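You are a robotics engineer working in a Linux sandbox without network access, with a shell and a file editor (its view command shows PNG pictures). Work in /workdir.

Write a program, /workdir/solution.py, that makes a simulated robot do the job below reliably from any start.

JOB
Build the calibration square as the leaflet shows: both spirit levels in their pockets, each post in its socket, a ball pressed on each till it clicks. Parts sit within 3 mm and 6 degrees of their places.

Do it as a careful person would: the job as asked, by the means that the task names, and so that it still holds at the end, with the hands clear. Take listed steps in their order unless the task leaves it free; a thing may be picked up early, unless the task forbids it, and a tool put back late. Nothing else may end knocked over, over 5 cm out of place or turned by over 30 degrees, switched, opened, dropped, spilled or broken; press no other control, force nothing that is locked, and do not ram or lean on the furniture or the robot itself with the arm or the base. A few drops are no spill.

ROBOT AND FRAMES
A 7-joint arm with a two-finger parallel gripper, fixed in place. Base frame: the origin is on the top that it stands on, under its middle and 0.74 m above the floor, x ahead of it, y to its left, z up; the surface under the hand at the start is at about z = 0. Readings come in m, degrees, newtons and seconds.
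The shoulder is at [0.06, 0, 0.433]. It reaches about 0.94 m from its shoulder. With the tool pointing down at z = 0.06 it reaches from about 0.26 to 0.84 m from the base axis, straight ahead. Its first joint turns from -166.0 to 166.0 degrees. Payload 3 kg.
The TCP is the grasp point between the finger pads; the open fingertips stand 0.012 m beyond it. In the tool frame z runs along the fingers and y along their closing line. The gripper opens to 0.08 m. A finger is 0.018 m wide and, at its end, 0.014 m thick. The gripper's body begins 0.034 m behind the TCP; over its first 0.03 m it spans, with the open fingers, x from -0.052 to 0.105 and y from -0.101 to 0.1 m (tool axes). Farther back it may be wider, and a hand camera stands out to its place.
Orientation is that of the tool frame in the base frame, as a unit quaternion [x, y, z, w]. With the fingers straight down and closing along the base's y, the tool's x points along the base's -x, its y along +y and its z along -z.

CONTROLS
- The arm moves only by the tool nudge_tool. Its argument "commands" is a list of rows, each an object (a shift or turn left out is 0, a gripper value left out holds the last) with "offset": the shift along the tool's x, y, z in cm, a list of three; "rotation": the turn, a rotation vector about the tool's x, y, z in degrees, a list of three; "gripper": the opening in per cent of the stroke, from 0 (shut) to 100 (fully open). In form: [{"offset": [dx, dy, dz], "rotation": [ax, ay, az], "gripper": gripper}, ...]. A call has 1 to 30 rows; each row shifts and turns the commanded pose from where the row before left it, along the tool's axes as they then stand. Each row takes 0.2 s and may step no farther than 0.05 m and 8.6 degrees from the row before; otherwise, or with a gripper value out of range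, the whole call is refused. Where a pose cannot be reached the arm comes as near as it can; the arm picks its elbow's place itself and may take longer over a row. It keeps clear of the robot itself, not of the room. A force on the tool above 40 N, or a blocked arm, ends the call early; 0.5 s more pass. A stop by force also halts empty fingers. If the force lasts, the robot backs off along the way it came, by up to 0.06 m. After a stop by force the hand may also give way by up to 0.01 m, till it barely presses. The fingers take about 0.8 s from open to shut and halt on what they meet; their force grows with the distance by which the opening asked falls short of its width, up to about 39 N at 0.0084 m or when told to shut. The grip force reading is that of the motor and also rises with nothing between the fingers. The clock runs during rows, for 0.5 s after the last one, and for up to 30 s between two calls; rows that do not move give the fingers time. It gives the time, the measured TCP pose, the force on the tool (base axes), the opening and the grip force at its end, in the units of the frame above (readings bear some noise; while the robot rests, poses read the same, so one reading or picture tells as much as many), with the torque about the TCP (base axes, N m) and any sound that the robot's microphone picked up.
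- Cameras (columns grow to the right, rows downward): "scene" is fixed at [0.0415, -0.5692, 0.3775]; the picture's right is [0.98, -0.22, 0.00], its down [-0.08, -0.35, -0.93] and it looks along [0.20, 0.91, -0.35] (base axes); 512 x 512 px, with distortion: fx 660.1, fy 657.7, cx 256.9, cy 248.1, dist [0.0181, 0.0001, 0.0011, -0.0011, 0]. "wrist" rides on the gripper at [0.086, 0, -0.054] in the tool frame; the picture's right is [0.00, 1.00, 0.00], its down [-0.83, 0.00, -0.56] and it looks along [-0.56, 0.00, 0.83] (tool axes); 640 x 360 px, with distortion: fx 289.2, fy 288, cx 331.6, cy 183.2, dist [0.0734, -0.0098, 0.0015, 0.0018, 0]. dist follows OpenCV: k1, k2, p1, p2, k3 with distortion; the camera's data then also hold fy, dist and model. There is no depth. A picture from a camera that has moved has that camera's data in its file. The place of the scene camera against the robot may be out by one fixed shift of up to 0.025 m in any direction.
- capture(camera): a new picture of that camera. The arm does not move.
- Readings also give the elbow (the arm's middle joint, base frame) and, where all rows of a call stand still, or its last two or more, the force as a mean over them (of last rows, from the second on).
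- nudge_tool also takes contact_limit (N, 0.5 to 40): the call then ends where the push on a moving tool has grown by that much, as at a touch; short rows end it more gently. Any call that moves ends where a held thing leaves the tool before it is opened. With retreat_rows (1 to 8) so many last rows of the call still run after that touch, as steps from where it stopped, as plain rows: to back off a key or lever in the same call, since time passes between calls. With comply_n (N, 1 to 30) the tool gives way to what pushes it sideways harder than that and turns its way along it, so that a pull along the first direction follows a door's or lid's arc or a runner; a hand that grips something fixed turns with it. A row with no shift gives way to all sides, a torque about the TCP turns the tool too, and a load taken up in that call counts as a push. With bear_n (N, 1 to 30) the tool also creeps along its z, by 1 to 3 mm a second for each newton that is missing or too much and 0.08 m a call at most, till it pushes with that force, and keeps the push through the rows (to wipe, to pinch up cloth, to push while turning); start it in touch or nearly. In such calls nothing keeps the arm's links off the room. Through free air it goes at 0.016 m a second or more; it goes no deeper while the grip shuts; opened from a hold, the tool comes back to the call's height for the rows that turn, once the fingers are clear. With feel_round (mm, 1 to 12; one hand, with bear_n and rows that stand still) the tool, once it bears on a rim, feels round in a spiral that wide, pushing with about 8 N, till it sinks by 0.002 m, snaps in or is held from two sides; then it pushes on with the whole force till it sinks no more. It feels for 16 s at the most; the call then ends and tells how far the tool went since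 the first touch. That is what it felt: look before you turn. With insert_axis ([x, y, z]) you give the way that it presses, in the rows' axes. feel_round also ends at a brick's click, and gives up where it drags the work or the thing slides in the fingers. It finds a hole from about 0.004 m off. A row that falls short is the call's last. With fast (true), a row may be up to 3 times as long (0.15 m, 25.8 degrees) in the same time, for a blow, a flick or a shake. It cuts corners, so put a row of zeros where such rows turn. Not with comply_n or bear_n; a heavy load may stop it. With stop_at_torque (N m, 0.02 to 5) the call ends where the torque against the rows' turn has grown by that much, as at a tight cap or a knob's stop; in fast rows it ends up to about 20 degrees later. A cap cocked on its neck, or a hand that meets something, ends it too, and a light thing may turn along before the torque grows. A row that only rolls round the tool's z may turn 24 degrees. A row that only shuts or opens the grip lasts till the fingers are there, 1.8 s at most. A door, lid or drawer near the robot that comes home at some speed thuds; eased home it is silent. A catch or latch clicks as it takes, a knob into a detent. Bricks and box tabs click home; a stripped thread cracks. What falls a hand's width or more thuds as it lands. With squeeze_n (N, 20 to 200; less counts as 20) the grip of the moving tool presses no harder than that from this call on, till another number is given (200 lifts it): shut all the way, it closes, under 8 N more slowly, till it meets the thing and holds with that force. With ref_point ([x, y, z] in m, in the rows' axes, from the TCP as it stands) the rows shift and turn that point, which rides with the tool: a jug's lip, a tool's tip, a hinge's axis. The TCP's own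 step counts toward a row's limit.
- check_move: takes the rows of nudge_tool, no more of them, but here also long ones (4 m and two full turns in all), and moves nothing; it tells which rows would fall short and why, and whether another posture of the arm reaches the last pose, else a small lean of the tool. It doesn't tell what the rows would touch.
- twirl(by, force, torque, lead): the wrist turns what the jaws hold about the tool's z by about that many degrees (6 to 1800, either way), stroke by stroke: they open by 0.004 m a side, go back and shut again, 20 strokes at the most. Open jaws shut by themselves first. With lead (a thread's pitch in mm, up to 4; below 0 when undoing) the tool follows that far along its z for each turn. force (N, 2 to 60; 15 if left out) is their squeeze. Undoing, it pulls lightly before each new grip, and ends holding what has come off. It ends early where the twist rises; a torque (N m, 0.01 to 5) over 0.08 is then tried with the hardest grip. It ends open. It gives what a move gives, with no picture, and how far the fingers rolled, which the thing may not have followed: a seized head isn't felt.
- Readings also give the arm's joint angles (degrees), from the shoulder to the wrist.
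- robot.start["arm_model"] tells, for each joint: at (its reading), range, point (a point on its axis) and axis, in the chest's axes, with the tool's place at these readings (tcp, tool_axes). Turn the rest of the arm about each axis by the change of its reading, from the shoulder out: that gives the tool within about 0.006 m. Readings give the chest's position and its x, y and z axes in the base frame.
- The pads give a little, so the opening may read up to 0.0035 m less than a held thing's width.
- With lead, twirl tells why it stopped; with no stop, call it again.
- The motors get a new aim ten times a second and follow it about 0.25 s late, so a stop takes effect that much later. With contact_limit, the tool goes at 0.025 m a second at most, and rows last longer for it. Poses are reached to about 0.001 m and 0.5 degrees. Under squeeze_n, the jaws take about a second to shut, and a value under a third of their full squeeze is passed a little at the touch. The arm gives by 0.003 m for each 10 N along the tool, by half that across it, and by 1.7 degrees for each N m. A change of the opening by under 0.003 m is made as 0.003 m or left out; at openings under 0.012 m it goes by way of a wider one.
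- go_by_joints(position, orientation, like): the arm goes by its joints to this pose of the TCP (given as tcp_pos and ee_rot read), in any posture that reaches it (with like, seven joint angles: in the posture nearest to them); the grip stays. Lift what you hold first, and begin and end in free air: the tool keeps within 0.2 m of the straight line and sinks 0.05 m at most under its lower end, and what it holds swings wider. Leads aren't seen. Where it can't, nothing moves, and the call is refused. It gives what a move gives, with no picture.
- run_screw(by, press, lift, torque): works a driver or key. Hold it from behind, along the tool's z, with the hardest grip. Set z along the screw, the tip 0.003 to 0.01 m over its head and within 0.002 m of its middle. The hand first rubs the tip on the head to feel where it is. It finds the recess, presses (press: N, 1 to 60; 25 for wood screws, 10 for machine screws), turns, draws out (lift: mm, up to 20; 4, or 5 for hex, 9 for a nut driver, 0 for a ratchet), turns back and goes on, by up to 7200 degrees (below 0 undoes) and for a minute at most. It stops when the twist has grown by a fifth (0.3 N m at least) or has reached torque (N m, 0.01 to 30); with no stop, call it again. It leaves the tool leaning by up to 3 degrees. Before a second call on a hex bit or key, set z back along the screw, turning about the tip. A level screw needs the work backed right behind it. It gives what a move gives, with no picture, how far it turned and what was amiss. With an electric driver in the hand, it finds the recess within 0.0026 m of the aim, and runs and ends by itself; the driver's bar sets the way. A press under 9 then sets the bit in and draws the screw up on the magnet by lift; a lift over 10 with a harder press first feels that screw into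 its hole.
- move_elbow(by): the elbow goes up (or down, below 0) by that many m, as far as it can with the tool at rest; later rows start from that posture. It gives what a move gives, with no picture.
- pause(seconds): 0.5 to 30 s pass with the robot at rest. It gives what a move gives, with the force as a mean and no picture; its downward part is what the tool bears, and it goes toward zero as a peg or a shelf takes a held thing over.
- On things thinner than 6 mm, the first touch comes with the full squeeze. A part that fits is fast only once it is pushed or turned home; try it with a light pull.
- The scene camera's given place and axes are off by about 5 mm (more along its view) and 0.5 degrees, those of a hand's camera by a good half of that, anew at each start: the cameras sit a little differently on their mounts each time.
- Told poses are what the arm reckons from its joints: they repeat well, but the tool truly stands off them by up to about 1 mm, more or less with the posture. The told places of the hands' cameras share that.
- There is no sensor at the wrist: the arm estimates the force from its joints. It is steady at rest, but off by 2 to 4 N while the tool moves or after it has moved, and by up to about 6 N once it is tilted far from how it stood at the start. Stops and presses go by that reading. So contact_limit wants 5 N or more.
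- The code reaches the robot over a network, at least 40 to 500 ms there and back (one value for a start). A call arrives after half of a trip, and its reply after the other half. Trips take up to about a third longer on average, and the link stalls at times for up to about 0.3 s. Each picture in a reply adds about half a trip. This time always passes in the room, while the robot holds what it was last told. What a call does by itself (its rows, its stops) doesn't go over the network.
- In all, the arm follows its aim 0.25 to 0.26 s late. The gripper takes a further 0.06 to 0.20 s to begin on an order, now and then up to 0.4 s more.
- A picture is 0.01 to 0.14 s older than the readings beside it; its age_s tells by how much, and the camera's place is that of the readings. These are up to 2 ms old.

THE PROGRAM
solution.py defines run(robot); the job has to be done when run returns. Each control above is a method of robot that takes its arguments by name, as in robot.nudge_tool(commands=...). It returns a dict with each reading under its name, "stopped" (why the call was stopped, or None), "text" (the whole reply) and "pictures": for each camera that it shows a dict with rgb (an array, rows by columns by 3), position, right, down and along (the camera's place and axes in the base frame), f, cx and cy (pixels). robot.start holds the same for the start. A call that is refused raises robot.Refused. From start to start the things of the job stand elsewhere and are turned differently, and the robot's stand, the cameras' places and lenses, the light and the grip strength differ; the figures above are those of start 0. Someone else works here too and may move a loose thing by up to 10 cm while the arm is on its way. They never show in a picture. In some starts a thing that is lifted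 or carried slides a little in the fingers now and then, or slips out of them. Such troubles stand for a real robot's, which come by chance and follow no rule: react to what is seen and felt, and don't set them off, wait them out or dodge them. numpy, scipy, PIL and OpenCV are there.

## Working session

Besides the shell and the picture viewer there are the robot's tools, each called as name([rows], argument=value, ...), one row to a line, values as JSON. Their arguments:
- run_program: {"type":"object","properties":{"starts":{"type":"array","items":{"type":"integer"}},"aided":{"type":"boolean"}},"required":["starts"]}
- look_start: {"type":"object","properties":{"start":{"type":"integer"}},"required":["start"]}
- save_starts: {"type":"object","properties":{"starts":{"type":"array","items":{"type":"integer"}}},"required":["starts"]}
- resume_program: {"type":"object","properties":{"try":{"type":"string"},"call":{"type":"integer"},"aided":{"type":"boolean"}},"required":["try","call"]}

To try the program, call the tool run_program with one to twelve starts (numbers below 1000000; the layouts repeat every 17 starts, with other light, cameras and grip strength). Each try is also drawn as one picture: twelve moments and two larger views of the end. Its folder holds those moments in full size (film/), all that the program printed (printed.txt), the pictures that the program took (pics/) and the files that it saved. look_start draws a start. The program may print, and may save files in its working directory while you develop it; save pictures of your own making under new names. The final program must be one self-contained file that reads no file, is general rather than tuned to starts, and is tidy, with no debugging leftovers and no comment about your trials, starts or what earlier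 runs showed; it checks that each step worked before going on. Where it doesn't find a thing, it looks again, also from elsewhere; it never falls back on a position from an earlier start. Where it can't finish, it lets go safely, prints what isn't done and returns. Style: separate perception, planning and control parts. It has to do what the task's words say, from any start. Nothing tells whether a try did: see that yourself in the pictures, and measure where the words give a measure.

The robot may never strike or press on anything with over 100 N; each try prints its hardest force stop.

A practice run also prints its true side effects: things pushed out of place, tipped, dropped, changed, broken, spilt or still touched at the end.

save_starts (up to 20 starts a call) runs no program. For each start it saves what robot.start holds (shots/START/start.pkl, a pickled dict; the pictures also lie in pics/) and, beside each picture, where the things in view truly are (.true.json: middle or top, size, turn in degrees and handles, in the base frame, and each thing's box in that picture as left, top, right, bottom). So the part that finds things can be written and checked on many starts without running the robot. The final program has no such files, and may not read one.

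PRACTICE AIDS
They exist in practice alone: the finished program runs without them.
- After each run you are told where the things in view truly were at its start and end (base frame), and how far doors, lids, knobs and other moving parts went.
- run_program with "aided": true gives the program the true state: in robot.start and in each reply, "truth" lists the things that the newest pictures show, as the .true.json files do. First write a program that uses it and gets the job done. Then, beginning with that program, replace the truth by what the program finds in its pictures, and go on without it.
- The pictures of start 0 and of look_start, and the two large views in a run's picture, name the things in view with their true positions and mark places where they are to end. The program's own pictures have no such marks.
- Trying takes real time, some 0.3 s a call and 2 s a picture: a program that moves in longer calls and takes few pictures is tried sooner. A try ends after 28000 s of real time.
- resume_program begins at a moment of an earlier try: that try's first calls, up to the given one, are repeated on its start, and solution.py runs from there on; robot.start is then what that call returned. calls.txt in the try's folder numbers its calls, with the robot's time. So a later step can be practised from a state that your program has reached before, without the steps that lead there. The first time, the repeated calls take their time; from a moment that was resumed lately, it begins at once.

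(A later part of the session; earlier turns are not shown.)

```bash
cd /workdir/dev; cat src/10_geometry.py
```

```text
"""Builds the calibration square: two spirit levels, four posts, four marker balls.

The file has five parts: geometry (the robot and the parts as they are made), perception,
planning, control, and the job that ties them together. Lengths are in metres, poses are
4 x 4 matrices in the base frame, and angles are in radians unless a name says otherwise.
"""
from collections import namedtuple
from contextlib import contextmanager
from copy import copy
from dataclasses import dataclass, replace
from itertools import chain, combinations, product, zip_longest

import cv2
import numpy as np
from scipy.ndimage import maximum_filter1d, zoom
from scipy.spatial.transform import Rotation

# =============================================================================================
# Geometry
# =============================================================================================

EX, EY, UP = np.eye(3)
ROOMY = 0.03


def unit(v):
    return v / np.maximum(np.linalg.norm(v, axis=-1, keepdims=True), 1e-12)


def pose(position=(0, 0, 0), turn=(0, 0, 0)):
    """The pose with this origin and rotation vector."""
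    T = np.eye(4)
    T[:3, :3] = Rotation.from_rotvec(np.asarray(turn, float)).as_matrix()
    T[:3, 3] = position
    return T


def flat_pose(x, y, z, yaw):
    return pose((x, y, z), yaw * UP)


def shifted(T, shift):
    """The pose(s) T moved along the base's axes."""
    T = T.copy()
    T[..., :3, 3] += shift
    return T


def displaced(T, change):
    """T shifted by change[:3] and turned about its own origin by change[3:], in outer axes."""
    moved = pose(T[:3, 3] + change[:3], change[3:6])
    moved[:3, :3] = moved[:3, :3] @ T[:3, :3]
    return moved


def apply(T, points):
    return np.asarray(points) @ T[:3, :3].T + T[:3, 3]


def inverse(T):
    return np.linalg.inv(T)


def yaw_of(T):
    return np.arctan2(T[1, 0], T[0, 0])


def lean_of(T):
    """The angle between the z axis of T and the vertical."""
    return np.arccos(np.clip(T[..., 2, 2], -1, 1))


def turn_between(A, B):
    """The rotation vector from pose A to pose B, in the axes of A."""
    return Rotation.from_matrix(A[:3, :3].T @ B[:3, :3]).as_rotvec()


def gap_between(A, B):
    return float(np.linalg.norm(A[:3, 3] - B[:3, 3]))


def pose_along(position, axis):
    """A pose whose z axis is `axis` and whose y axis is level."""
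    axis = unit(np.asarray(axis, float))
    return pose(position, np.arctan2(axis[1], axis[0]) * UP) @ pose(turn=np.arccos(np.clip(axis[2], -1, 1)) * EY)


def tool_pose(position, yaw, tilt=0.0):
    """Fingers down, the camera on the side `yaw`; a positive tilt raises the camera over the TCP."""
    return pose(position, yaw * UP) @ pose(turn=np.pi * EX) @ pose(turn=tilt * EY)


class Boxes:
    """A set of oriented boxes: poses (..., n, 4, 4) and half sizes (n, 3)."""

    def __init__(self, poses=(), halves=()):
        self.poses = np.asarray(poses, float) if len(poses) else np.zeros((0, 4, 4))
        self.halves = np.asarray(halves, float).reshape(-1, 3)

    @classmethod
    def spanning(cls, *spans):
        """Boxes from their ((x0, x1), (y0, y1), (z0, z1)) extents."""
        spans = np.sort(np.asarray(spans, float), axis=2)
        return cls([pose(span.mean(1)) for span in spans], np.diff(spans, axis=2) / 2)

    def __add__(self, other):
        return Boxes(np.concatenate([self.poses, other.poses], axis=-3), np.vstack([self.halves, other.halves]))

    def at(self, T):
        """These boxes, carried by the pose or the stack of poses T."""
        return Boxes(T[..., None, :, :] @ self.poses, self.halves)

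    def grown(self, margin):
        return Boxes(self.poses, self.halves + margin)

    def corners(self):
        signs = np.array(list(product((-1, 1), repeat=3)))
        return np.array([apply(T, signs * half) for T, half in zip(self.poses, self.halves)])

    def distance(self, points):
        """From each point to the nearest box."""
        nearest = np.full(len(points), np.inf)
        for T, half in zip(self.poses, self.halves):
            outside = np.abs((points - T[:3, 3]) @ T[:3, :3]) - half
            nearest = np.minimum(nearest, np.linalg.norm(np.maximum(outside, 0), axis=1))
        return nearest

    def hide(self, eye, points):
        """Whether a box stands between the eye and each point."""
        hidden = np.zeros(len(points), bool)
        for T, half in zip(self.poses, self.halves):
            start = (eye - T[:3, 3]) @ T[:3, :3]
            way = (points - eye) @ T[:3, :3] + 1e-12
            low, high = (-half - start) / way, (half - start) / way
            enter, leave = np.minimum(low, high).max(1), np.maximum(low, high).min(1)
            hidden |= (enter < leave) & (enter < 1) & (leave > 0)
        return hidden


def clearance(moving, fixed):
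    """For each of a stack of box sets, a lower bound of its gap to the fixed boxes; ROOMY at most."""
    gaps = np.full(len(moving.poses), ROOMY)
    centres, radii = moving.poses[..., :3, 3], np.linalg.norm(moving.halves, axis=1)
    for T, half in zip(fixed.poses, fixed.halves):
        outside = np.maximum(np.abs((centres - T[:3, 3]) @ T[:3, :3]) - half, 0)
        stack, box = np.nonzero((np.linalg.norm(outside, axis=-1) - radii < gaps[:, None]) & (gaps[:, None] > 0))
        if not len(stack):
            continue
        own = np.swapaxes(moving.poses[stack, box, :3, :3], 1, 2)
        other = np.broadcast_to(T[:3, :3].T, own.shape)
        apart = centres[stack, box] - T[:3, 3]
        axes = np.concatenate([own, other, unit(np.cross(own[:, :, None], other[:, None]).reshape(-1, 9, 3))], axis=1)
        gap = (np.abs(axes @ apart[..., None]) - np.abs(axes @ np.swapaxes(own, 1, 2)) @ moving.halves[box, :, None]
               - np.abs(axes @ T[:3, :3]) @ half[:, None])
        np.minimum.at(gaps, stack, gap.max((1, 2)))
    return gaps


def lowest(boxes):
    """The height of the lowest corner of a box set, or of each in a stack."""
    return (boxes.poses[..., 2, 3] - (np.abs(boxes.poses[..., 2, :3]) * boxes.halves).sum(-1)).min(-1)


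# ----- The robot -----

SHOULDER = np.array([0.06, 0.0, 0.433])
JOINT_RANGE = np.radians([[-164, 164], [-99, 99], [-164, 164], [6, 174], [-164, 164], [-33, 179], [-209, 119]])
JOINT_SIGN = np.array([1, 1, 1, -1, 1, -1, 1])
JOINT_ZERO = np.radians([0, 0, 0, 0, 0, 180, 45])
LINKS = [(0, 0, 0), (0, 0, -90), (0, 0.316, 90), (0.0825, 0, 90), (-0.0825, 0.384, -90), (0, 0, 90), (0.088, 0, 90)]
WRIST_TO_TCP = 0.207
STROKE = 0.08
FINGERTIP = 0.012
CAMERA_IN_TOOL = pose((0.086, 0, -0.054), np.radians(-34.2) * EY) @ pose(turn=np.pi / 2 * UP)

STAND = Boxes.spanning(((-0.2, 0.151), (-0.122, 0.217), (0.068, 0.101)),
                       ((-0.1, 0.1), (-0.1, 0.1), (0, 0.07)),
                       ((-0.1, 0.08), (-0.097, 0.097), (0.1, 0.22)),
                       ((-0.2, -0.11), (0.12, 0.21), (0.1, 1.2))) \
    + Boxes([flat_pose(SHOULDER[0], 0, 0.3, yaw) for yaw in np.radians([0, 45, 90, 135])], 4 * [(0.073, 0.031, 0.2)])
FOREARM = {3: Boxes.spanning(((-0.138, 0.055), (-0.055, 0.124), (-0.055, 0.111))),
           4: Boxes.spanning(((-0.055, 0.055), (-0.055, 0.13), (-0.265, 0.052))),
           5: Boxes.spanning(((-0.048, 0.132), (-0.051, 0.082), (-0.044, 0.056)))}
PALM = Boxes.spanning(((-0.0205, 0.0205), (-0.102, 0.102), (-0.046, -0.034)),
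                      ((-0.025, 0.025), (-0.103, 0.103), (-0.066, -0.046)),
                      ((-0.031, 0.031), (-0.103, 0.103), (-0.11, -0.066)),
                      ((-0.052, -0.02), (-0.016, 0.016), (-0.082, -0.038)),
                      ((-0.044, 0.044), (-0.095, 0.095), (-0.15, -0.1)),
                      ((-0.046, 0.046), (-0.046, 0.046), (-0.26, -0.15))) \
    + Boxes([pose((0.088, 0, -0.064), np.radians(-34.2) * EY), pose((0.055, 0, -0.08), np.radians(-22) * EY)],
            [(0.015, 0.016, 0.012), (0.028, 0.006, 0.005)])


def finger_boxes(opening):
    spans = []
    for side in (-1, 1):
        pad = side * opening / 2
        spans += [((-0.009, 0.009), (pad, pad + side * 0.0145), (-0.011, FINGERTIP)),
                  ((-0.01, 0.01), (pad + side * 0.005, pad + side * 0.02), (-0.021, -0.011)),
                  ((-0.0105, 0.0105), (pad + side * 0.01, pad + side * 0.0265), (-0.036, -0.021))]
    return Boxes.spanning(*spans)


def link_frames(joints):
    """The poses of the seven links and of the tool, (..., 8, 4, 4), at these joint readings."""
    theta = np.asarray(joints) * JOINT_SIGN + JOINT_ZERO
    T, frames = pose(SHOULDER), []
    for k, (a, d, alpha) in enumerate(LINKS):
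        spin = np.tile(np.eye(4), theta.shape[:-1] + (1, 1))
        spin[..., 0, 0] = spin[..., 1, 1] = np.cos(theta[..., k])
        spin[..., 1, 0] = np.sin(theta[..., k])
        spin[..., 0, 1] = -spin[..., 1, 0]
        spin[..., 2, 3] = d
        T = T @ (pose((a, 0, 0), np.radians(alpha) * EX) @ spin)
        frames.append(T)
    return np.stack(frames + [T @ pose((0, 0, WRIST_TO_TCP), np.radians(135) * UP)], axis=-3)


# ----- The things on the table -----

def circle(radius, z, centre=(0, 0), count=32):
    angles = np.arange(count) * 2 * np.pi / count
    return np.column_stack([centre[0] + radius * np.cos(angles), centre[1] + radius * np.sin(angles), np.full(count, z)])


def rod(radius, low, high):
    return np.vstack([circle(radius, low), circle(radius, high)])


def directions(count):
    """Unit vectors spread evenly over all directions."""
    k = np.arange(count) + 0.5
    z, angle = 1 - 2 * k / count, k * np.pi * (3 - 5 ** 0.5)
    return np.column_stack([np.sqrt(1 - z * z) * np.cos(angle), np.sqrt(1 - z * z) * np.sin(angle), z])


def rounded_box(half, radius):
    return (np.array(list(product((-1, 1), repeat=3)))[:, None] * (np.array(half) - radius) + radius * directions(60)).reshape(-1, 3)


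def cylinder_boxes(radius, low, high):
    return Boxes.spanning(((-radius, radius), (-radius, radius), (low, high)))


Outline = namedtuple("Outline", "points shade")


@dataclass(eq=False)
class Thing:
    """Something on the table: convex outlines, front ones first, to find it by, and boxes to keep clear of."""
    name: str
    kind: str
    colour: str
    outlines: list
    body: Boxes
    pose: np.ndarray = None
    place: object = None
    last_seen: np.ndarray = None

    @property
    def middle(self):
        return apply(self.pose, self.body.poses[0, :3, 3])

    def bottom_at(self, T):
        return min(apply(T, outline.points)[:, 2].min() for outline in self.outlines)

    def forget(self):
        self.last_seen, self.pose, self.place = self.middle, None, None


# The frame's origin is on the table under the corner socket; x runs along the long arm.
BAR_TOP, RIM_TOP, SOCKET_TOP = 0.018, 0.025, 0.032
SOCKETS = {"red": (0, 0), "yellow": (0.095, 0), "blue": (0, 0.135), "green": (0.22, 0)}
POCKETS = (flat_pose(0.1577, 0, BAR_TOP, 0), flat_pose(0, 0.0677, BAR_TOP, np.pi / 2))
FRAME_BARS = Boxes.spanning(((-0.018, 0.238), (-0.018, 0.018), (0, BAR_TOP)), ((-0.018, 0.018), (-0.018, 0.153), (0, BAR_TOP)))
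POCKET_RIM = Boxes.spanning(((-0.0235, 0.0235), (-0.011, 0.011), (0, RIM_TOP - BAR_TOP)))


def make_frame():
    outlines = [Outline(circle(radius, SOCKET_TOP, centre), shade)
                for centre in SOCKETS.values() for radius, shade in ((0.0042, "dark"), (0.011, "light"))]
    outlines += [Outline(POCKET_RIM.at(pocket).corners()[0, 1::2], "light") for pocket in POCKETS]
    sockets = [cylinder_boxes(0.011, BAR_TOP, SOCKET_TOP).at(pose((x, y, 0))) for x, y in SOCKETS.values()]
    return Thing("frame", "frame", "dark", outlines, sum(sockets + [POCKET_RIM.at(pocket) for pocket in POCKETS], FRAME_BARS))


# A board's origin is on the table under its middle; it has four holes or pins in a row.
POST_BOARD_TOP, BALL_BOARD_TOP = 0.02, 0.012
BOARD_STATIONS = (-0.075, -0.025, 0.025, 0.075)


def make_board(name, half_width, top, pin_height):
    plank = Boxes.spanning(((-0.105, 0.105), (-half_width, half_width), (0, top)))
    pins = [cylinder_boxes(0.0022, top, top + pin_height).at(pose((x, 0, 0))) for x in BOARD_STATIONS if pin_height]
    return Thing(name, "board", "wood", [Outline(plank.corners()[0], "wood")], sum(pins, plank))


# The leaflet's origin is where the middle of its page would meet the table; it leans back toward y and the wall.
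LEAFLET_SLOPE, LEAFLET_WIDTH, LEAFLET_START, LEAFLET_END = np.radians(60), 0.42, 0.0075, 0.3045


def make_leaflet():
    slope, half = pose(turn=LEAFLET_SLOPE * EX), LEAFLET_WIDTH / 2
    page = apply(slope, [(x, y, 0) for x in (-half, half) for y in (LEAFLET_START, LEAFLET_END)])
    panel = Boxes.spanning(((-half, half), (0.004, LEAFLET_END), (-0.006, 0))).at(slope)
    return Thing("leaflet", "leaflet", "light", [Outline(page, "any")], panel + Boxes.spanning(((-half, half), (0.11, 0.2), (0, 0.18))))


def wall_behind(leaflet):
    """The room in which the wall may stand: behind the leaflet, somewhat askew to it, and clear of the robot's stand."""
    slab, stand = Boxes.spanning(((-1.2, 1.2), (0, 0.6), (-0.1, 1.2))), STAND.corners().reshape(-1, 3)
    for distance in (0.24, 0.28, 0.32):
        walls = [slab.at(leaflet @ flat_pose(0, distance, 0, yaw)) for yaw in np.radians(np.arange(-14, 15))]
        walls = [wall for wall in walls if wall.distance(stand).min() > 0.03]
        if walls:
            return walls[0] + walls[-1]
    return Boxes()


# A post's origin is on its lower shoulder, a level's and a ball's in the middle; z is up when they are seated.
POST_LENGTH = {"red": 0.03, "yellow": 0.07, "blue": 0.09, "green": 0.05}
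POST_RADIUS, SPIGOT, PIN = 0.006, 0.013, 0.007
LEVEL_HALF = np.array([0.02, 0.0075, 0.0075])
BALL_RADIUS, BALL_HEIGHT, COLLAR_RADIUS = 0.0095, 0.0105, 0.0055


def make_post(colour):
    rods = ((POST_RADIUS, 0, POST_LENGTH[colour]), (0.0038, -SPIGOT, 0), (0.0022, POST_LENGTH[colour], POST_LENGTH[colour] + PIN))
    outlines = [Outline(rod(*size), shade) for size, shade in zip(rods, (colour, "any", "any"))]
    return Thing(f"{colour} post", "post", colour, outlines, sum((cylinder_boxes(*size) for size in rods), Boxes()))


def make_level():
    return Thing("spirit level", "level", "lime", [Outline(rounded_box(LEVEL_HALF, 0.001), "lime")], Boxes([pose()], [LEVEL_HALF]))


def make_ball():
    outlines = [Outline(BALL_RADIUS * directions(900), "any"), Outline(rod(COLLAR_RADIUS, -BALL_HEIGHT, -0.0077), "dark")]
    return Thing("ball", "ball", "grey", outlines, cylinder_boxes(0.009, -0.0095, 0.0095))


@dataclass
class Hold:
    """A part between the fingers, its pose in the tool's frame, and how often it may be tried in its place before it is gripped anew."""
    part: Thing
    offset: np.ndarray
    chances: int = 2

    @property
    def width(self):
        if self.part.kind == "level":
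            return 2 * LEVEL_HALF[np.abs(self.offset[1, :3]).argmax()]
        if self.part.kind == "post":
            return SPIGOT + POST_LENGTH[self.part.colour] + PIN if abs(self.offset[1, 2]) > 0.7 else 2 * POST_RADIUS
        return 2 * BALL_RADIUS

    @property
    def body(self):
        return self.part.body.at(self.offset)


@dataclass(eq=False)
class Place:
    """Where one of some parts is to sit: at `offset` on its holder, or on the table if it has none, and how deep it goes in."""
    name: str
    parts: list
    holder: Thing
    offset: np.ndarray
    depth: float

    @property
    def pose(self):
        if self.holder is None:
            return self.offset
        seat = self.holder.pose @ self.offset
        return flat_pose(*seat[:3, 3], yaw_of(seat))

    @property
    def occupant(self):
        return next((part for part in self.parts if part.place is self), None)

    @property
    def ready(self):
        """Whether its holder has been found, and is seated if it is a part."""
        return self.holder.pose is not None and (self.holder.kind == "frame" or self.holder.place is not None)


class World:
    """What is known of the things on the table. A thing's pose is None while its place is not known."""

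    def __init__(self):
        self.frame, self.leaflet = make_frame(), make_leaflet()
        self.post_board = make_board("post board", 0.025, POST_BOARD_TOP, 0)
        self.ball_board = make_board("ball board", 0.02, BALL_BOARD_TOP, 0.006)
        self.levels = [make_level() for _ in POCKETS]
        self.posts = {colour: make_post(colour) for colour in SOCKETS}
        self.balls = [make_ball() for _ in SOCKETS]
        self.parts = self.levels + list(self.posts.values()) + self.balls
        self.things = [self.frame, self.leaflet, self.post_board, self.ball_board] + self.parts
        self.places = self._leaflet_steps()
        self.wall = Boxes()
        self.hold = None

    def _leaflet_steps(self):
        """The places to fill, in the leaflet's order. The balls go on the short posts first, for room."""
        places = [Place(f"the level in the {arm} arm", self.levels, self.frame, pocket @ pose((LEVEL_HALF[2] + 0.0005) * UP), 0.004)
                  for arm, pocket in zip(("long", "short"), POCKETS)]
        places += [Place(f"the {colour} post", [self.posts[colour]], self.frame, pose((*socket, SOCKET_TOP)), SPIGOT)
                   for colour, socket in SOCKETS.items()]
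        return places + [Place(f"the ball on the {colour} post", self.balls, self.posts[colour], pose((length + BALL_HEIGHT) * UP), PIN)
                         for colour, length in sorted(POST_LENGTH.items(), key=lambda item: item[1])]

    @property
    def missing(self):
        held = self.hold and self.hold.part
        return [thing for thing in self.things if thing.pose is None and thing.place is None and thing is not held]

    def settle(self):
        """Puts the seated parts where their holders now carry them."""
        for place in self.places:
            if place.occupant is not None:
                place.occupant.pose = None if place.holder.pose is None else place.holder.pose @ place.offset

    def solids(self, *left_out):
        """The boxes of the wall and of all things whose places are known."""
        return sum((thing.body.at(thing.pose) for thing in self.things if thing.pose is not None and thing not in left_out), self.wall)

    def tall_solids(self):
        return STAND + self.solids(self.frame, self.post_board, self.ball_board, *self.parts)

    def floor_under(self, points):
        """The height of the table, the board or the frame's bar under each point."""
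        floor, ground = np.zeros(len(points)), points * (1, 1, 0)
        for thing, top in ((self.ball_board, BALL_BOARD_TOP), (self.post_board, POST_BOARD_TOP), (self.frame, BAR_TOP)):
            if thing.pose is not None:
                floor[thing.body.at(thing.pose).distance(ground + 0.005 * UP) == 0] = top
        return floor
```

```bash
cd /workdir/dev; cat src/40_planning.py src/44_grasping.py
```

```text
# =============================================================================================
# Planning
# =============================================================================================

CARRY_ROOM = 0.033
JOINT_MARGIN = np.radians([4, 4, 4, 1.5, 4, 3, 8])
STRAIGHT_ELBOW = np.radians(27)


def elbow_up_posture(tools):
    """The joints that bring the tool near each pose with the arm in one upright plane."""
    wrist = tools[:, :3, 3] - WRIST_TO_TCP * tools[:, :3, 2] - SHOULDER
    heading = np.arctan2(wrist[:, 1], wrist[:, 0])
    lean = np.arctan2(tools[:, 0, 2] * np.cos(heading) + tools[:, 1, 2] * np.sin(heading), -tools[:, 2, 2])
    out = np.hypot(wrist[:, 0], wrist[:, 1]) - LINKS[6][0] * np.cos(lean)
    rise = wrist[:, 2] - LINKS[6][0] * np.sin(lean)
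    crank, upper, fore = LINKS[3][0], LINKS[2][1], LINKS[4][1]
    a, b = np.hypot(upper, crank), np.hypot(fore, crank)
    span = np.clip(np.hypot(out, rise), 0.2, a + b - 0.004)
    joints = np.zeros((len(tools), 7))
    joints[:, 0] = heading
    joints[:, 1] = np.arctan2(out, rise) - np.arccos((a * a + span ** 2 - b * b) / (2 * a * span)) - np.arctan2(crank, upper)
    joints[:, 3] = np.pi - np.arccos((a * a + b * b - span ** 2) / (2 * a * b)) + STRAIGHT_ELBOW
    joints[:, 5] = np.pi - joints[:, 1] - joints[:, 3] - lean
    rest = np.swapaxes(link_frames(joints)[:, -1, :3, :3], 1, 2) @ tools[:, :3, :3]
    roll, middle = np.arctan2(rest[:, 1, 0] - rest[:, 0, 1], rest[:, 0, 0] + rest[:, 1, 1]), JOINT_RANGE[6].mean()
    joints[:, 6] = (roll - middle + np.pi) % (2 * np.pi) - np.pi + middle
    return joints


def solve_joints(tools, near=None):
    """Joints for a stack of tool poses, and which of the poses they reach."""
    joints = elbow_up_posture(tools) if near is None else np.array(np.broadcast_to(near, (len(tools), 7)))
    low, high = JOINT_RANGE[:, 0] + JOINT_MARGIN, JOINT_RANGE[:, 1] - JOINT_MARGIN
    low[3] = STRAIGHT_ELBOW + np.radians(9)
    open_ = np.arange(len(tools))
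    for _ in range(30):
        if not len(open_):
            break
        joints[open_] = np.clip(joints[open_], low, high)
        frames, goals = link_frames(joints[open_]), tools[open_]
        turn = Rotation.from_matrix(goals[:, :3, :3] @ np.swapaxes(frames[:, -1, :3, :3], 1, 2)).as_rotvec()
        error = np.hstack([goals[:, :3, 3] - frames[:, -1, :3, 3], 0.3 * turn])
        off = np.linalg.norm(error, axis=1) > 3e-4
        open_, frames, error = open_[off], frames[off], error[off]
        axes = frames[:, :7, :3, 2] * JOINT_SIGN[:, None]
        effect = np.concatenate([np.cross(axes, frames[:, -1:, :3, 3] - frames[:, :7, :3, 3]), 0.3 * axes], axis=2)
        step = (effect @ np.linalg.solve(np.swapaxes(effect, 1, 2) @ effect + 5e-5 * np.eye(6), error[..., None]))[..., 0]
        joints[open_] += step * np.minimum(1, 0.3 / (np.abs(step).max(1, keepdims=True) + 1e-9))
    reached = np.ones(len(tools), bool)
    reached[open_] = False
    return joints, reached


def posture_cost(joints):
    """Grows as the arm stretches, twists out of its plane or nears a joint's end."""
    room = np.minimum(joints - JOINT_RANGE[:, 0], JOINT_RANGE[:, 1] - joints)
    cramped = np.maximum(0, 1 - room / np.radians([20, 15, 20, 8, 20, 15, 25])) ** 2
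    stretched = np.maximum(0, 1 - (joints[..., 3] - STRAIGHT_ELBOW) / np.radians(35)) ** 2
    return 1.5 * cramped.sum(-1) + 3 * stretched + 0.6 * (joints[..., 2] ** 2 + joints[..., 4] ** 2)


def arm_clearance(joints, obstacles):
    frames = link_frames(joints)
    links = [boxes.at(frames[:, k]) for k, boxes in FOREARM.items()]
    arm = links[0] + links[1] + links[2]
    return np.minimum.reduce([clearance(arm, obstacles), lowest(arm), clearance(links[2], STAND) + 0.01])


def body_clearance(joints, hand, obstacles):
    """The gap that arm and hand keep to the obstacles, the table and the robot's stand in each posture."""
    hand = hand.at(link_frames(joints)[:, -1])
    return np.minimum.reduce([clearance(hand, obstacles + STAND), lowest(hand), arm_clearance(joints, obstacles)])


def joint_line(start, end):
    """Closely spaced postures from one to another."""
    count = int(np.abs(end - start) @ [0.8, 0.8, 0.5, 0.6, 0.3, 0.3, 0.12] / 0.012) + 2
    return np.linspace(start, end, count)


def raised_posture(joints, height):
    """A posture with the tool at least this high, drawn toward mid reach where it has to be."""
    tool = link_frames(joints)[-1]
    rise = np.array([0, 0, max(0.0, height - tool[2, 3])])
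    out = (tool[:3, 3] - SHOULDER) * (1, 1, 0)
    inward = 0.52 * unit(out) - out
    options, reached = solve_joints(np.array([shifted(tool, rise + share * inward) for share in (0, 0.15, 0.35, 0.6, 1)]), joints)
    return options[reached.argmax()] if reached.any() else joints


def low_route(start, goal, hand, obstacles, room_needed):
    """Postures between two others that keep the hand as low as the things on its way allow."""
    line, heights, stride = joint_line(start, goal), np.arange(0.04, 0.3, 0.01), 15
    tools = link_frames(line)[:, -1]
    tried = np.vstack([shifted(tools, (height - tools[:, 2, 3:]) * UP) for height in heights])
    blocked = (clearance(hand.at(tried), obstacles + STAND) < room_needed(tried) + 0.0015) | (lowest(hand.at(tried)) < CARRY_ROOM)
    levels = maximum_filter1d((blocked.reshape(len(heights), -1) * heights[:, None]).max(0) + 0.01, 2 * stride + 1)
    stops = np.linspace(0, len(line) - 1, (len(line) - 2) // stride + 2).round().astype(int)
    rise = levels[stops] - tools[stops, 2, 3]
    rise[[0, -1]] = np.maximum(rise[[0, -1]], 0)
    postures, reached = solve_joints(shifted(tools[stops], rise[:, None] * UP), line[stops])
    return list(postures[reached])


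def raised_routes(start, goal):
    """Yields ever higher lists of postures between two others."""
    yield []
    for height in (0.12, 0.16, 0.2, 0.25, 0.3, 0.36, 0.43, 0.5):
        leave, arrive = raised_posture(start, height), raised_posture(goal, height)
        middle = link_frames((leave + arrive) / 2)[-1]
        out = (middle[:3, 3] - SHOULDER) * (1, 1, 0)
        detours, reached = solve_joints(np.array([shifted(middle, radius * unit(out) - out) for radius in (0.4, 0.55)]), (leave + arrive) / 2)
        yield from [[arrive], [leave], [leave, arrive]] + [[leave, detour, arrive] for detour in detours[reached]]


def plan_route(start, goal, hand, obstacles, margin, low):
    """Postures to pass, each on a straight line in the joints from the last, or None. Near its ends, a route may be as tight as they are."""
    ends = body_clearance(np.array([start, goal]), hand, obstacles)
    end_points = link_frames(np.array([start, goal]))[:, -1, :3, 3]

    def room_needed(tools):
        travel = np.linalg.norm(tools[:, None, :3, 3] - end_points, axis=2)
        return np.minimum((ends - 0.002 + 0.12 * travel).min(1), margin)

    def is_free(route):
        postures = np.vstack([joint_line(a, b) for a, b in zip([start] + route, route)])
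        return (body_clearance(postures, hand, obstacles) >= room_needed(link_frames(postures)[:, -1])).all()

    routes = chain([low_route(start, goal, hand, obstacles, room_needed)] if low else [], raised_routes(start, goal))
    return next(filter(is_free, (route + [goal] for route in routes)), None)


# ----- How to take a part and put it down -----

TILTS = np.radians([0, 8, -8, 15, -15, 20, -20, 25, -25, 30, -30, 36, 42, 47])
STEEPEST_PUT = np.radians(68)
MISFITS = {"level": [(skew, 0) for skew in np.radians([0, -14, 14, -26, 26])],
           "post": [(skew, 0) for skew in np.radians([0, -15, 15, -30, 30, -45, 45])],
           "ball": [(0, aside) for aside in (0, -0.012, 0.012, -0.024, 0.024)]}
TIP_ROOMS = {"level": (0.002, 0.0052, 0.0085), "post": (0.002,), "ball": (0.002,)}
JAW_ROOM, TIGHT_JAW_ROOM = 0.004, 0.002
ENTRY_ROOM = 0.008
HOVER = 0.11
LEVEL_DROP, HIGHEST_DROP = 0.0025, 0.012
BATCHES = (0, 0.5, 1.2, 2.5, 4, 99)

# A tool pose at which the fingers shut on a part or let it go, the part's pose between them, and how far they open.
Grasp = namedtuple("Grasp", "tool seat opening doubt")


@dataclass
class Approach:
    """The tool's way to a grasp: from its hover, down along `rise`, and last straight down by `lift`."""
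    cost: float
    tool: np.ndarray
    opening: float
    hold: Hold
    lift: float
    rise: np.ndarray
    joints: np.ndarray
    place: Place = None

    def stop(self, share):
        """The tool's pose on that way: 0 is just clear of the grasp, 1 is the hover."""
        return shifted(self.tool, self.lift * UP + share * self.rise)


def fingertip_depth(tilt):
    """How far the fingers reach below the TCP."""
    return FINGERTIP * np.cos(tilt) + 0.009 * abs(np.sin(tilt))


def grip_lines(part):
    """Where a part can be gripped: a point, the heading of the closing line, and how much less sure that is than the best."""
    T, all_round = part.pose, np.radians(np.arange(0, 180, 15))
    headings = np.arctan2(T[1, :3], T[0, :3])

    def sidelong(point, heading, doubt):
        return [(point + aside * flat_pose(0, 0, 0, heading)[:3, 1], heading, doubt + 2.5 * bool(aside)) for aside in (0, -0.0045, 0.0045)]

    if part.kind == "ball":
        return sum((sidelong(T[:3, 3], headings[2] + turn, 2 * abs(np.cos(turn) * np.sin(lean_of(T)))) for turn in all_round), [])
    if part.kind == "level":
        lines = [(apply(T, x * EX), headings[k], (x / 0.013) ** 2) for k in (1, 2) if abs(T[2, k]) < 0.45 for x in (0, -0.007, 0.007, -0.013, 0.013)]
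        return lines + (sidelong(T[:3, 3], headings[0], 1.0) if abs(T[2, 0]) < 0.45 else [])
    length = POST_LENGTH[part.colour]
    near_top = [(length - 0.014, 0.0), (length - 0.006, 0.3), (length, 1.0)]
    if abs(T[2, 2]) > 0.99:
        return [(apply(T, z * UP), heading, doubt) for heading in all_round for z, doubt in near_top]
    lines = [(apply(T, z * UP), headings[2] + np.pi / 2, doubt) for z, doubt in near_top + [(z, 1.0) for z in np.arange(0, length - 0.02, 0.012)]]
    return lines + (sidelong(apply(T, (length + PIN - SPIGOT) / 2 * UP), headings[2], 3.0) if abs(T[2, 2]) < 0.1 else [])


def grasps(part):
    """The ways to grip a part with the fingertips just off what it lies on. A part on the table may be gripped askew or off centre; it slides into line."""
    floor = part.bottom_at(part.pose)
    lying = floor < BALL_BOARD_TOP / 2 and (part.kind == "ball" or abs(part.pose[2, 0 if part.kind == "level" else 2]) < 0.1)
    options = product(grip_lines(part), (-1, 1), TILTS, MISFITS[part.kind] if lying else [(0, 0)], TIP_ROOMS[part.kind])
    for (point, heading, doubt), side, tilt, (skew, aside), keep in options:
        tool = tool_pose(point, heading + skew + side * np.pi / 2, tilt) @ pose(aside * EY)
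        above = max(0.0, floor + keep + fingertip_depth(tilt) - point[2])
        tool = shifted(tool, above * UP - min(above, 0.006) * tool[:3, 2] * (1, 1, 0))
        seat = pose(point + aside * tool[:3, 1], skew * UP) @ shifted(part.pose, -point)
        width = Hold(part, inverse(tool) @ seat).width / np.cos(skew) + 0.022 * abs(np.tan(skew)) + 2 * abs(aside)
        if width + 2 * JAW_ROOM < STROKE:
            yield Grasp(tool, seat, width + 2 * JAW_ROOM, doubt + 6 * abs(skew) + 3 * (keep > 0.006) + 5 * bool(aside))
            if not skew:
                yield Grasp(tool, seat, width + 2 * TIGHT_JAW_ROOM, doubt + 1.5 + 3 * (keep > 0.006) + 5 * bool(aside))


def slant_cost(tools):
    """Grows as the fingers leave the vertical, the more so with the camera low or with one finger low."""
    ahead, aside = np.arcsin(np.clip(tools[..., 2, 0], -1, 1)), np.arcsin(np.clip(tools[..., 2, 1], -1, 1))
    return (ahead / np.radians(np.where(ahead > 0, 34, 25))) ** 2 + (aside / np.radians(15)) ** 2


def crowding(boxes, paths, solids, least, enough):
    """A cost for each path of poses that grows as the boxes on it near a solid; without end under `least`."""
    moving = boxes.at(paths.reshape(-1, 4, 4))
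    gaps = np.array([lowest(moving) * enough / 0.002] + [clearance(moving, solid) for solid in solids])
    gaps = gaps.reshape(len(gaps), *paths.shape[:2]).min(2)
    too_near = (gaps < least).any(0) | (lowest(moving).reshape(paths.shape[:2]).min(1) < least)
    return np.where(too_near, np.inf, (np.maximum(0, 1 - gaps / enough) ** 2).sum(0))


def rate_paths(world, part, tools, seats, shifts, opening):
    """The cost of carrying each tool pose, and the part at its seat there, through its shifts; and the joints at the last."""
    solids = [STAND, world.wall] + [thing.body.at(thing.pose) for thing in world.things if thing.pose is not None and thing is not part]
    paths, carried = (shifted(np.repeat(poses[:, None], shifts.shape[1], 1), shifts) for poses in (tools, seats))
    marks = np.unique([0, shifts.shape[1] * 2 // 3, shifts.shape[1] - 1])
    joints, reached = (values.reshape(len(tools), len(marks), -1) for values in solve_joints(paths[:, marks].reshape(-1, 4, 4)))
    smooth = np.abs(np.diff(joints, axis=1)).max((1, 2), initial=0) < 0.7
    costs = np.where(reached.all((1, 2)) & smooth, posture_cost(joints).max(1), np.inf)
    checks = [lambda k: 2.0 * crowding(PALM, paths[k], solids, 0.003, 0.025),
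              lambda k: 1.5 * crowding(finger_boxes(opening), paths[k], solids, 0.0005, 0.008),
              lambda k: np.where(arm_clearance(joints[k].reshape(-1, 7), world.solids(part)).reshape(k.sum(), -1).min(1) < 0.012, np.inf, 0)]
    if shifts.shape[1] > 3:
        checks.append(lambda k: crowding(part.body, carried[k, 3:], solids, 0.0, 0.008))
    for check in checks:
        free = np.isfinite(costs)
        if free.any():
            costs[free] += check(free)
    return costs, joints[:, -1]


def approaches(world, part, options, lift, avoided):
    """The free ways to these grasps, the cheapest first: back along the fingers, straight up, or up toward mid reach."""
    tools, seats, openings, doubts = map(np.array, zip(*options))
    costs = doubts + slant_cost(tools)
    costs += occluders(world, part).hide(apply(seats[0], part.body.poses[0, :3, 3]), (tools @ CAMERA_IN_TOOL)[:, :3, 3] + 0.03 * UP)
    for failed, blame in avoided:
        unlike = np.linalg.norm((tools - failed)[:, :3] * (1, 1, 1, 12), axis=(1, 2))
        costs += np.where(unlike < 0.2, blame, min(blame, 2.0) * (unlike < 0.5))
    chances = 0 if part.kind == "ball" and lean_of(seats[0]) > np.radians(45) else Hold.chances
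    out = (tools[:, :3, 3] - SHOULDER) * (1, 1, 0)
    rises = (-tools[:, :3, 2], np.tile(UP, (len(tools), 1)), unit(UP + 0.6 * unit(0.5 * unit(out) - out)))
    shares, ways = np.array([0, 0, 0, 0.15, 0.3, 0.5, 0.75, 1])[:, None], []
    for opening in np.unique(openings.round(3)):
        k = np.flatnonzero(openings.round(3) == opening)
        k = k[np.isfinite(rate_paths(world, part, tools[k], seats[k], np.zeros((len(k), 1, 3)), opening)[0])]
        for extra, rise in zip((0.0, 0.2, 0.4), rises) if len(k) else ():
            shifts = np.array([0, 0.5, 1, 1, 1, 1, 1, 1])[:, None] * lift * UP + shares * HOVER * rise[k, None]
            path_costs, joints = rate_paths(world, part, tools[k], seats[k], shifts, opening)
            ways += [Approach(costs[i] + cost + extra, tools[i], opening, Hold(part, inverse(tools[i]) @ seats[i], chances), lift, HOVER * rise[i], posture)
                     for i, cost, posture in zip(k, path_costs, joints) if np.isfinite(costs[i] + cost)]
    return sorted(ways, key=lambda way: way.cost)


def lowered(world, way, hand):
    """The way with its hover no higher than the hand needs to get free, so that a part that slips does not fall far."""
    shares = np.array([0.35, 0.55, 0.75])
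    hovers = np.array([way.stop(share) for share in shares])
    joints, reached = solve_joints(hovers, way.joints)
    gaps = np.min([clearance(hand.at(shifted(hovers, rise * UP)), obstacles(world) + STAND) for rise in (0, 0.04, 0.08)], axis=0)
    roomy = np.flatnonzero(reached & (gaps > 0.012))
    return replace(way, rise=shares[roomy[0]] * way.rise, joints=joints[roomy[0]]) if len(roomy) else way


def ways_to_take(world, part, avoided):
    """Yields ever less likely ways to take a part, in batches, each with the least that the batch can cost."""
    options = list(grasps(part))
    if options:
        tools, seats, _, doubts = map(np.array, zip(*options))
        least, gaps = doubts + slant_cost(tools), clearance(part.body.at(np.array([part.pose, *seats])), STAND + world.solids(part))
        least[(clearance(PALM.at(tools), part.body.at(part.pose)) < 0.004) | (gaps[1:] < min(gaps[0], 0.002) - 0.0005)] = np.inf
        in_hole = part.kind == "post" and lean_of(part.pose) < np.radians(20)
        lift = ENTRY_ROOM + (SPIGOT if in_hole else PIN if part.pose[2, 3] > BAR_TOP + 0.006 else 0)
        for low, high in zip(BATCHES, BATCHES[1:]):
            batch = [grasp for grasp, cost in zip(options, least) if low <= cost < high]
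            yield approaches(world, part, batch, lift, avoided) if batch else []


def righting_costs(world, part, seats):
    """For each pose of a toppled part, how hard it is to grip it at the slants from which it can be set upright."""
    costs, shifts = [], np.tile(np.outer((0, HOVER / 2, HOVER), UP), (len(seats), 1, 1))
    tops = [apply(seat, POST_LENGTH.get(part.colour, 0) * UP) * (1, 1, 0) + 1.5 * FINGERTIP * UP for seat in seats]
    for turn, tilt in ((np.pi, TILTS.max()), (0, TILTS.min())):
        tools = np.array([tool_pose(top, np.arctan2(seat[1, 2], seat[0, 2]) + turn, tilt) for top, seat in zip(tops, seats)])
        costs.append(np.minimum(rate_paths(world, part, tools, np.array(seats), shifts, STROKE / 2)[0], 6.0))
    return np.mean(costs, axis=0)


def way_to_put(world, hold, place, avoided, limit=np.inf):
    """The cheapest way to bring a held part into a place, if there is one that costs less than `limit`."""
    pocket = hold.part.kind == "level" and place.holder is not None
    seat = shifted(place.pose, pocket * LEVEL_DROP * UP)
    seats = [displaced(seat, np.append(np.zeros(3), yaw * UP)) for yaw in np.radians(np.arange(0, 360, 180 if pocket else 15))]
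    tool = seat @ inverse(hold.offset)
    if (place.parts and hold.chances <= 0) or -tool[2, 2] < np.cos(STEEPEST_PUT) or slant_cost(tool) >= limit:
        return None
    doubts = righting_costs(world, hold.part, seats) if lean_of(seat) > np.radians(45) else np.zeros(len(seats))
    options = [Grasp(seat @ inverse(hold.offset), seat, hold.width + 2 * TIGHT_JAW_ROOM + 0.003, doubt) for seat, doubt in zip(seats, doubts)]
    ways = approaches(world, hold.part, options, ENTRY_ROOM + place.depth, avoided)
    return replace(ways[0], place=place) if ways and ways[0].cost < limit else None


def free_spots(world, count=3):
    """Roomy places among the things on the table, at a good reach."""
    known = np.array([thing.middle[:2] for thing in world.things if thing.pose is not None] + [(0, 0)], np.float32)
    points = ground_grid(world.frame.pose[:3, 3], 0.5, 0.02, 0.0).reshape(-1, 3)
    points = points[[cv2.pointPolygonTest(cv2.convexHull(known), tuple(point[:2]), False) > 0 for point in points]]
    merit = (np.minimum(world.solids().distance(points), 0.09) + 0.5 * np.minimum(world.tall_solids().distance(points + 0.1 * UP), 0.2)
             - 0.2 * np.abs(np.linalg.norm((points - SHOULDER)[:, :2], axis=1) - 0.55))
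    spots = []
    while len(points) and len(spots) < count:
        spots.append(points[merit.argmax()])
        apart = np.linalg.norm(points - spots[-1], axis=1) > 0.08
        points, merit = points[apart], merit[apart]
    return spots


def settling(part, T):
    """The lean at which a part comes to rest when it is let go on the table in the pose T, and how far it turns on the way."""
    lean = lean_of(T)
    if part.kind == "level":
        return np.round(lean / (np.pi / 2)) * np.pi / 2, np.arccos(min(1.0, np.abs(T[2, 1:3]).max()))
    rest = np.pi / 2 if part.kind == "post" else 0.0 if lean < np.radians(20) else max(lean, np.radians(80))
    return rest, abs(rest - lean)


def stopovers(world, hold, spots):
    """Places where a held part can be set down to be gripped anew, each with the cost of what is then left to do."""
    part, options = hold.part, []
    if part.kind == "post" and world.post_board.pose is not None:
        holes = [Place("a hole of the board", [], world.post_board, pose((x, 0, POST_BOARD_TOP)), SPIGOT) for x in BOARD_STATIONS]
        options += [(0.0, hole) for hole in holes if world.solids(world.post_board, part).distance(hole.pose[None, :3, 3])[0] > 0.01]
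    for tilt in TILTS:
        T = tool_pose((0, 0, 0), 0, tilt) @ hold.offset
        drop = max(0.0, fingertip_depth(tilt) + part.bottom_at(T) + 0.001)
        T = shifted(T, (0.001 + drop - part.bottom_at(T)) * UP - T[:3, 3] * (1, 1, 0))
        rest, topple = settling(part, T)
        if drop < HIGHEST_DROP and (part.kind == "ball" or topple < np.radians(25)):
            left_to_do = 20 * rest + 10 * topple + (drop / 0.004) ** 2
            options += [(left_to_do, Place("a free spot on the table", [], None, shifted(T, spot), 0.0)) for spot in spots]
    return sorted(options, key=lambda option: option[0])


def way_to_stopover(world, hold, spots, avoided, limit=np.inf):
    """The cheapest way to set a held part down, if there is one that costs less than `limit`."""
    best = None
    for left_to_do, place in stopovers(world, hold, spots):
        way = way_to_put(world, hold, place, avoided, limit - left_to_do)
        if way is not None:
            best = replace(way, cost=way.cost + left_to_do)
            limit = best.cost
    return best


def plan_pick(world, place, avoided):
    """The way to take a part that brings it to the place at the least cost; to a stopover if none leads there."""
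    loose = [part for part in place.parts if part.pose is not None and part.place is None]
    best, least, distinct = None, np.inf, {}

    def weigh(ways, onward):
        nonlocal best, least
        for way in ways:
            put = onward(way.hold, least - way.cost) if way.cost < least else None
            if put is not None:
                best, least = way, way.cost + put.cost

    for bound, batches in zip(BATCHES[1:], zip_longest(*(ways_to_take(world, part, avoided) for part in loose), fillvalue=[])):
        fresh = {}
        for way in sorted(sum(batches, []), key=lambda way: way.cost):
            key = tuple(np.round(np.append(way.hold.offset[:3, 3] / 0.001, way.hold.offset[:3, 2] / 0.04)))
            if key not in distinct or way.cost < distinct[key].cost:
                distinct[key] = fresh[key] = way
        weigh(fresh.values(), lambda hold, limit: way_to_put(world, hold, place, avoided, limit))
        if least < bound + 1:
            break
    if best is None:
        spots = free_spots(world)
        hopeful = sorted(distinct.values(), key=lambda way: way.cost + min((left for left, _ in stopovers(world, way.hold, spots)), default=np.inf))
        weigh(hopeful, lambda hold, limit: way_to_stopover(world, hold, spots, avoided, limit - 1))
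    return best
```

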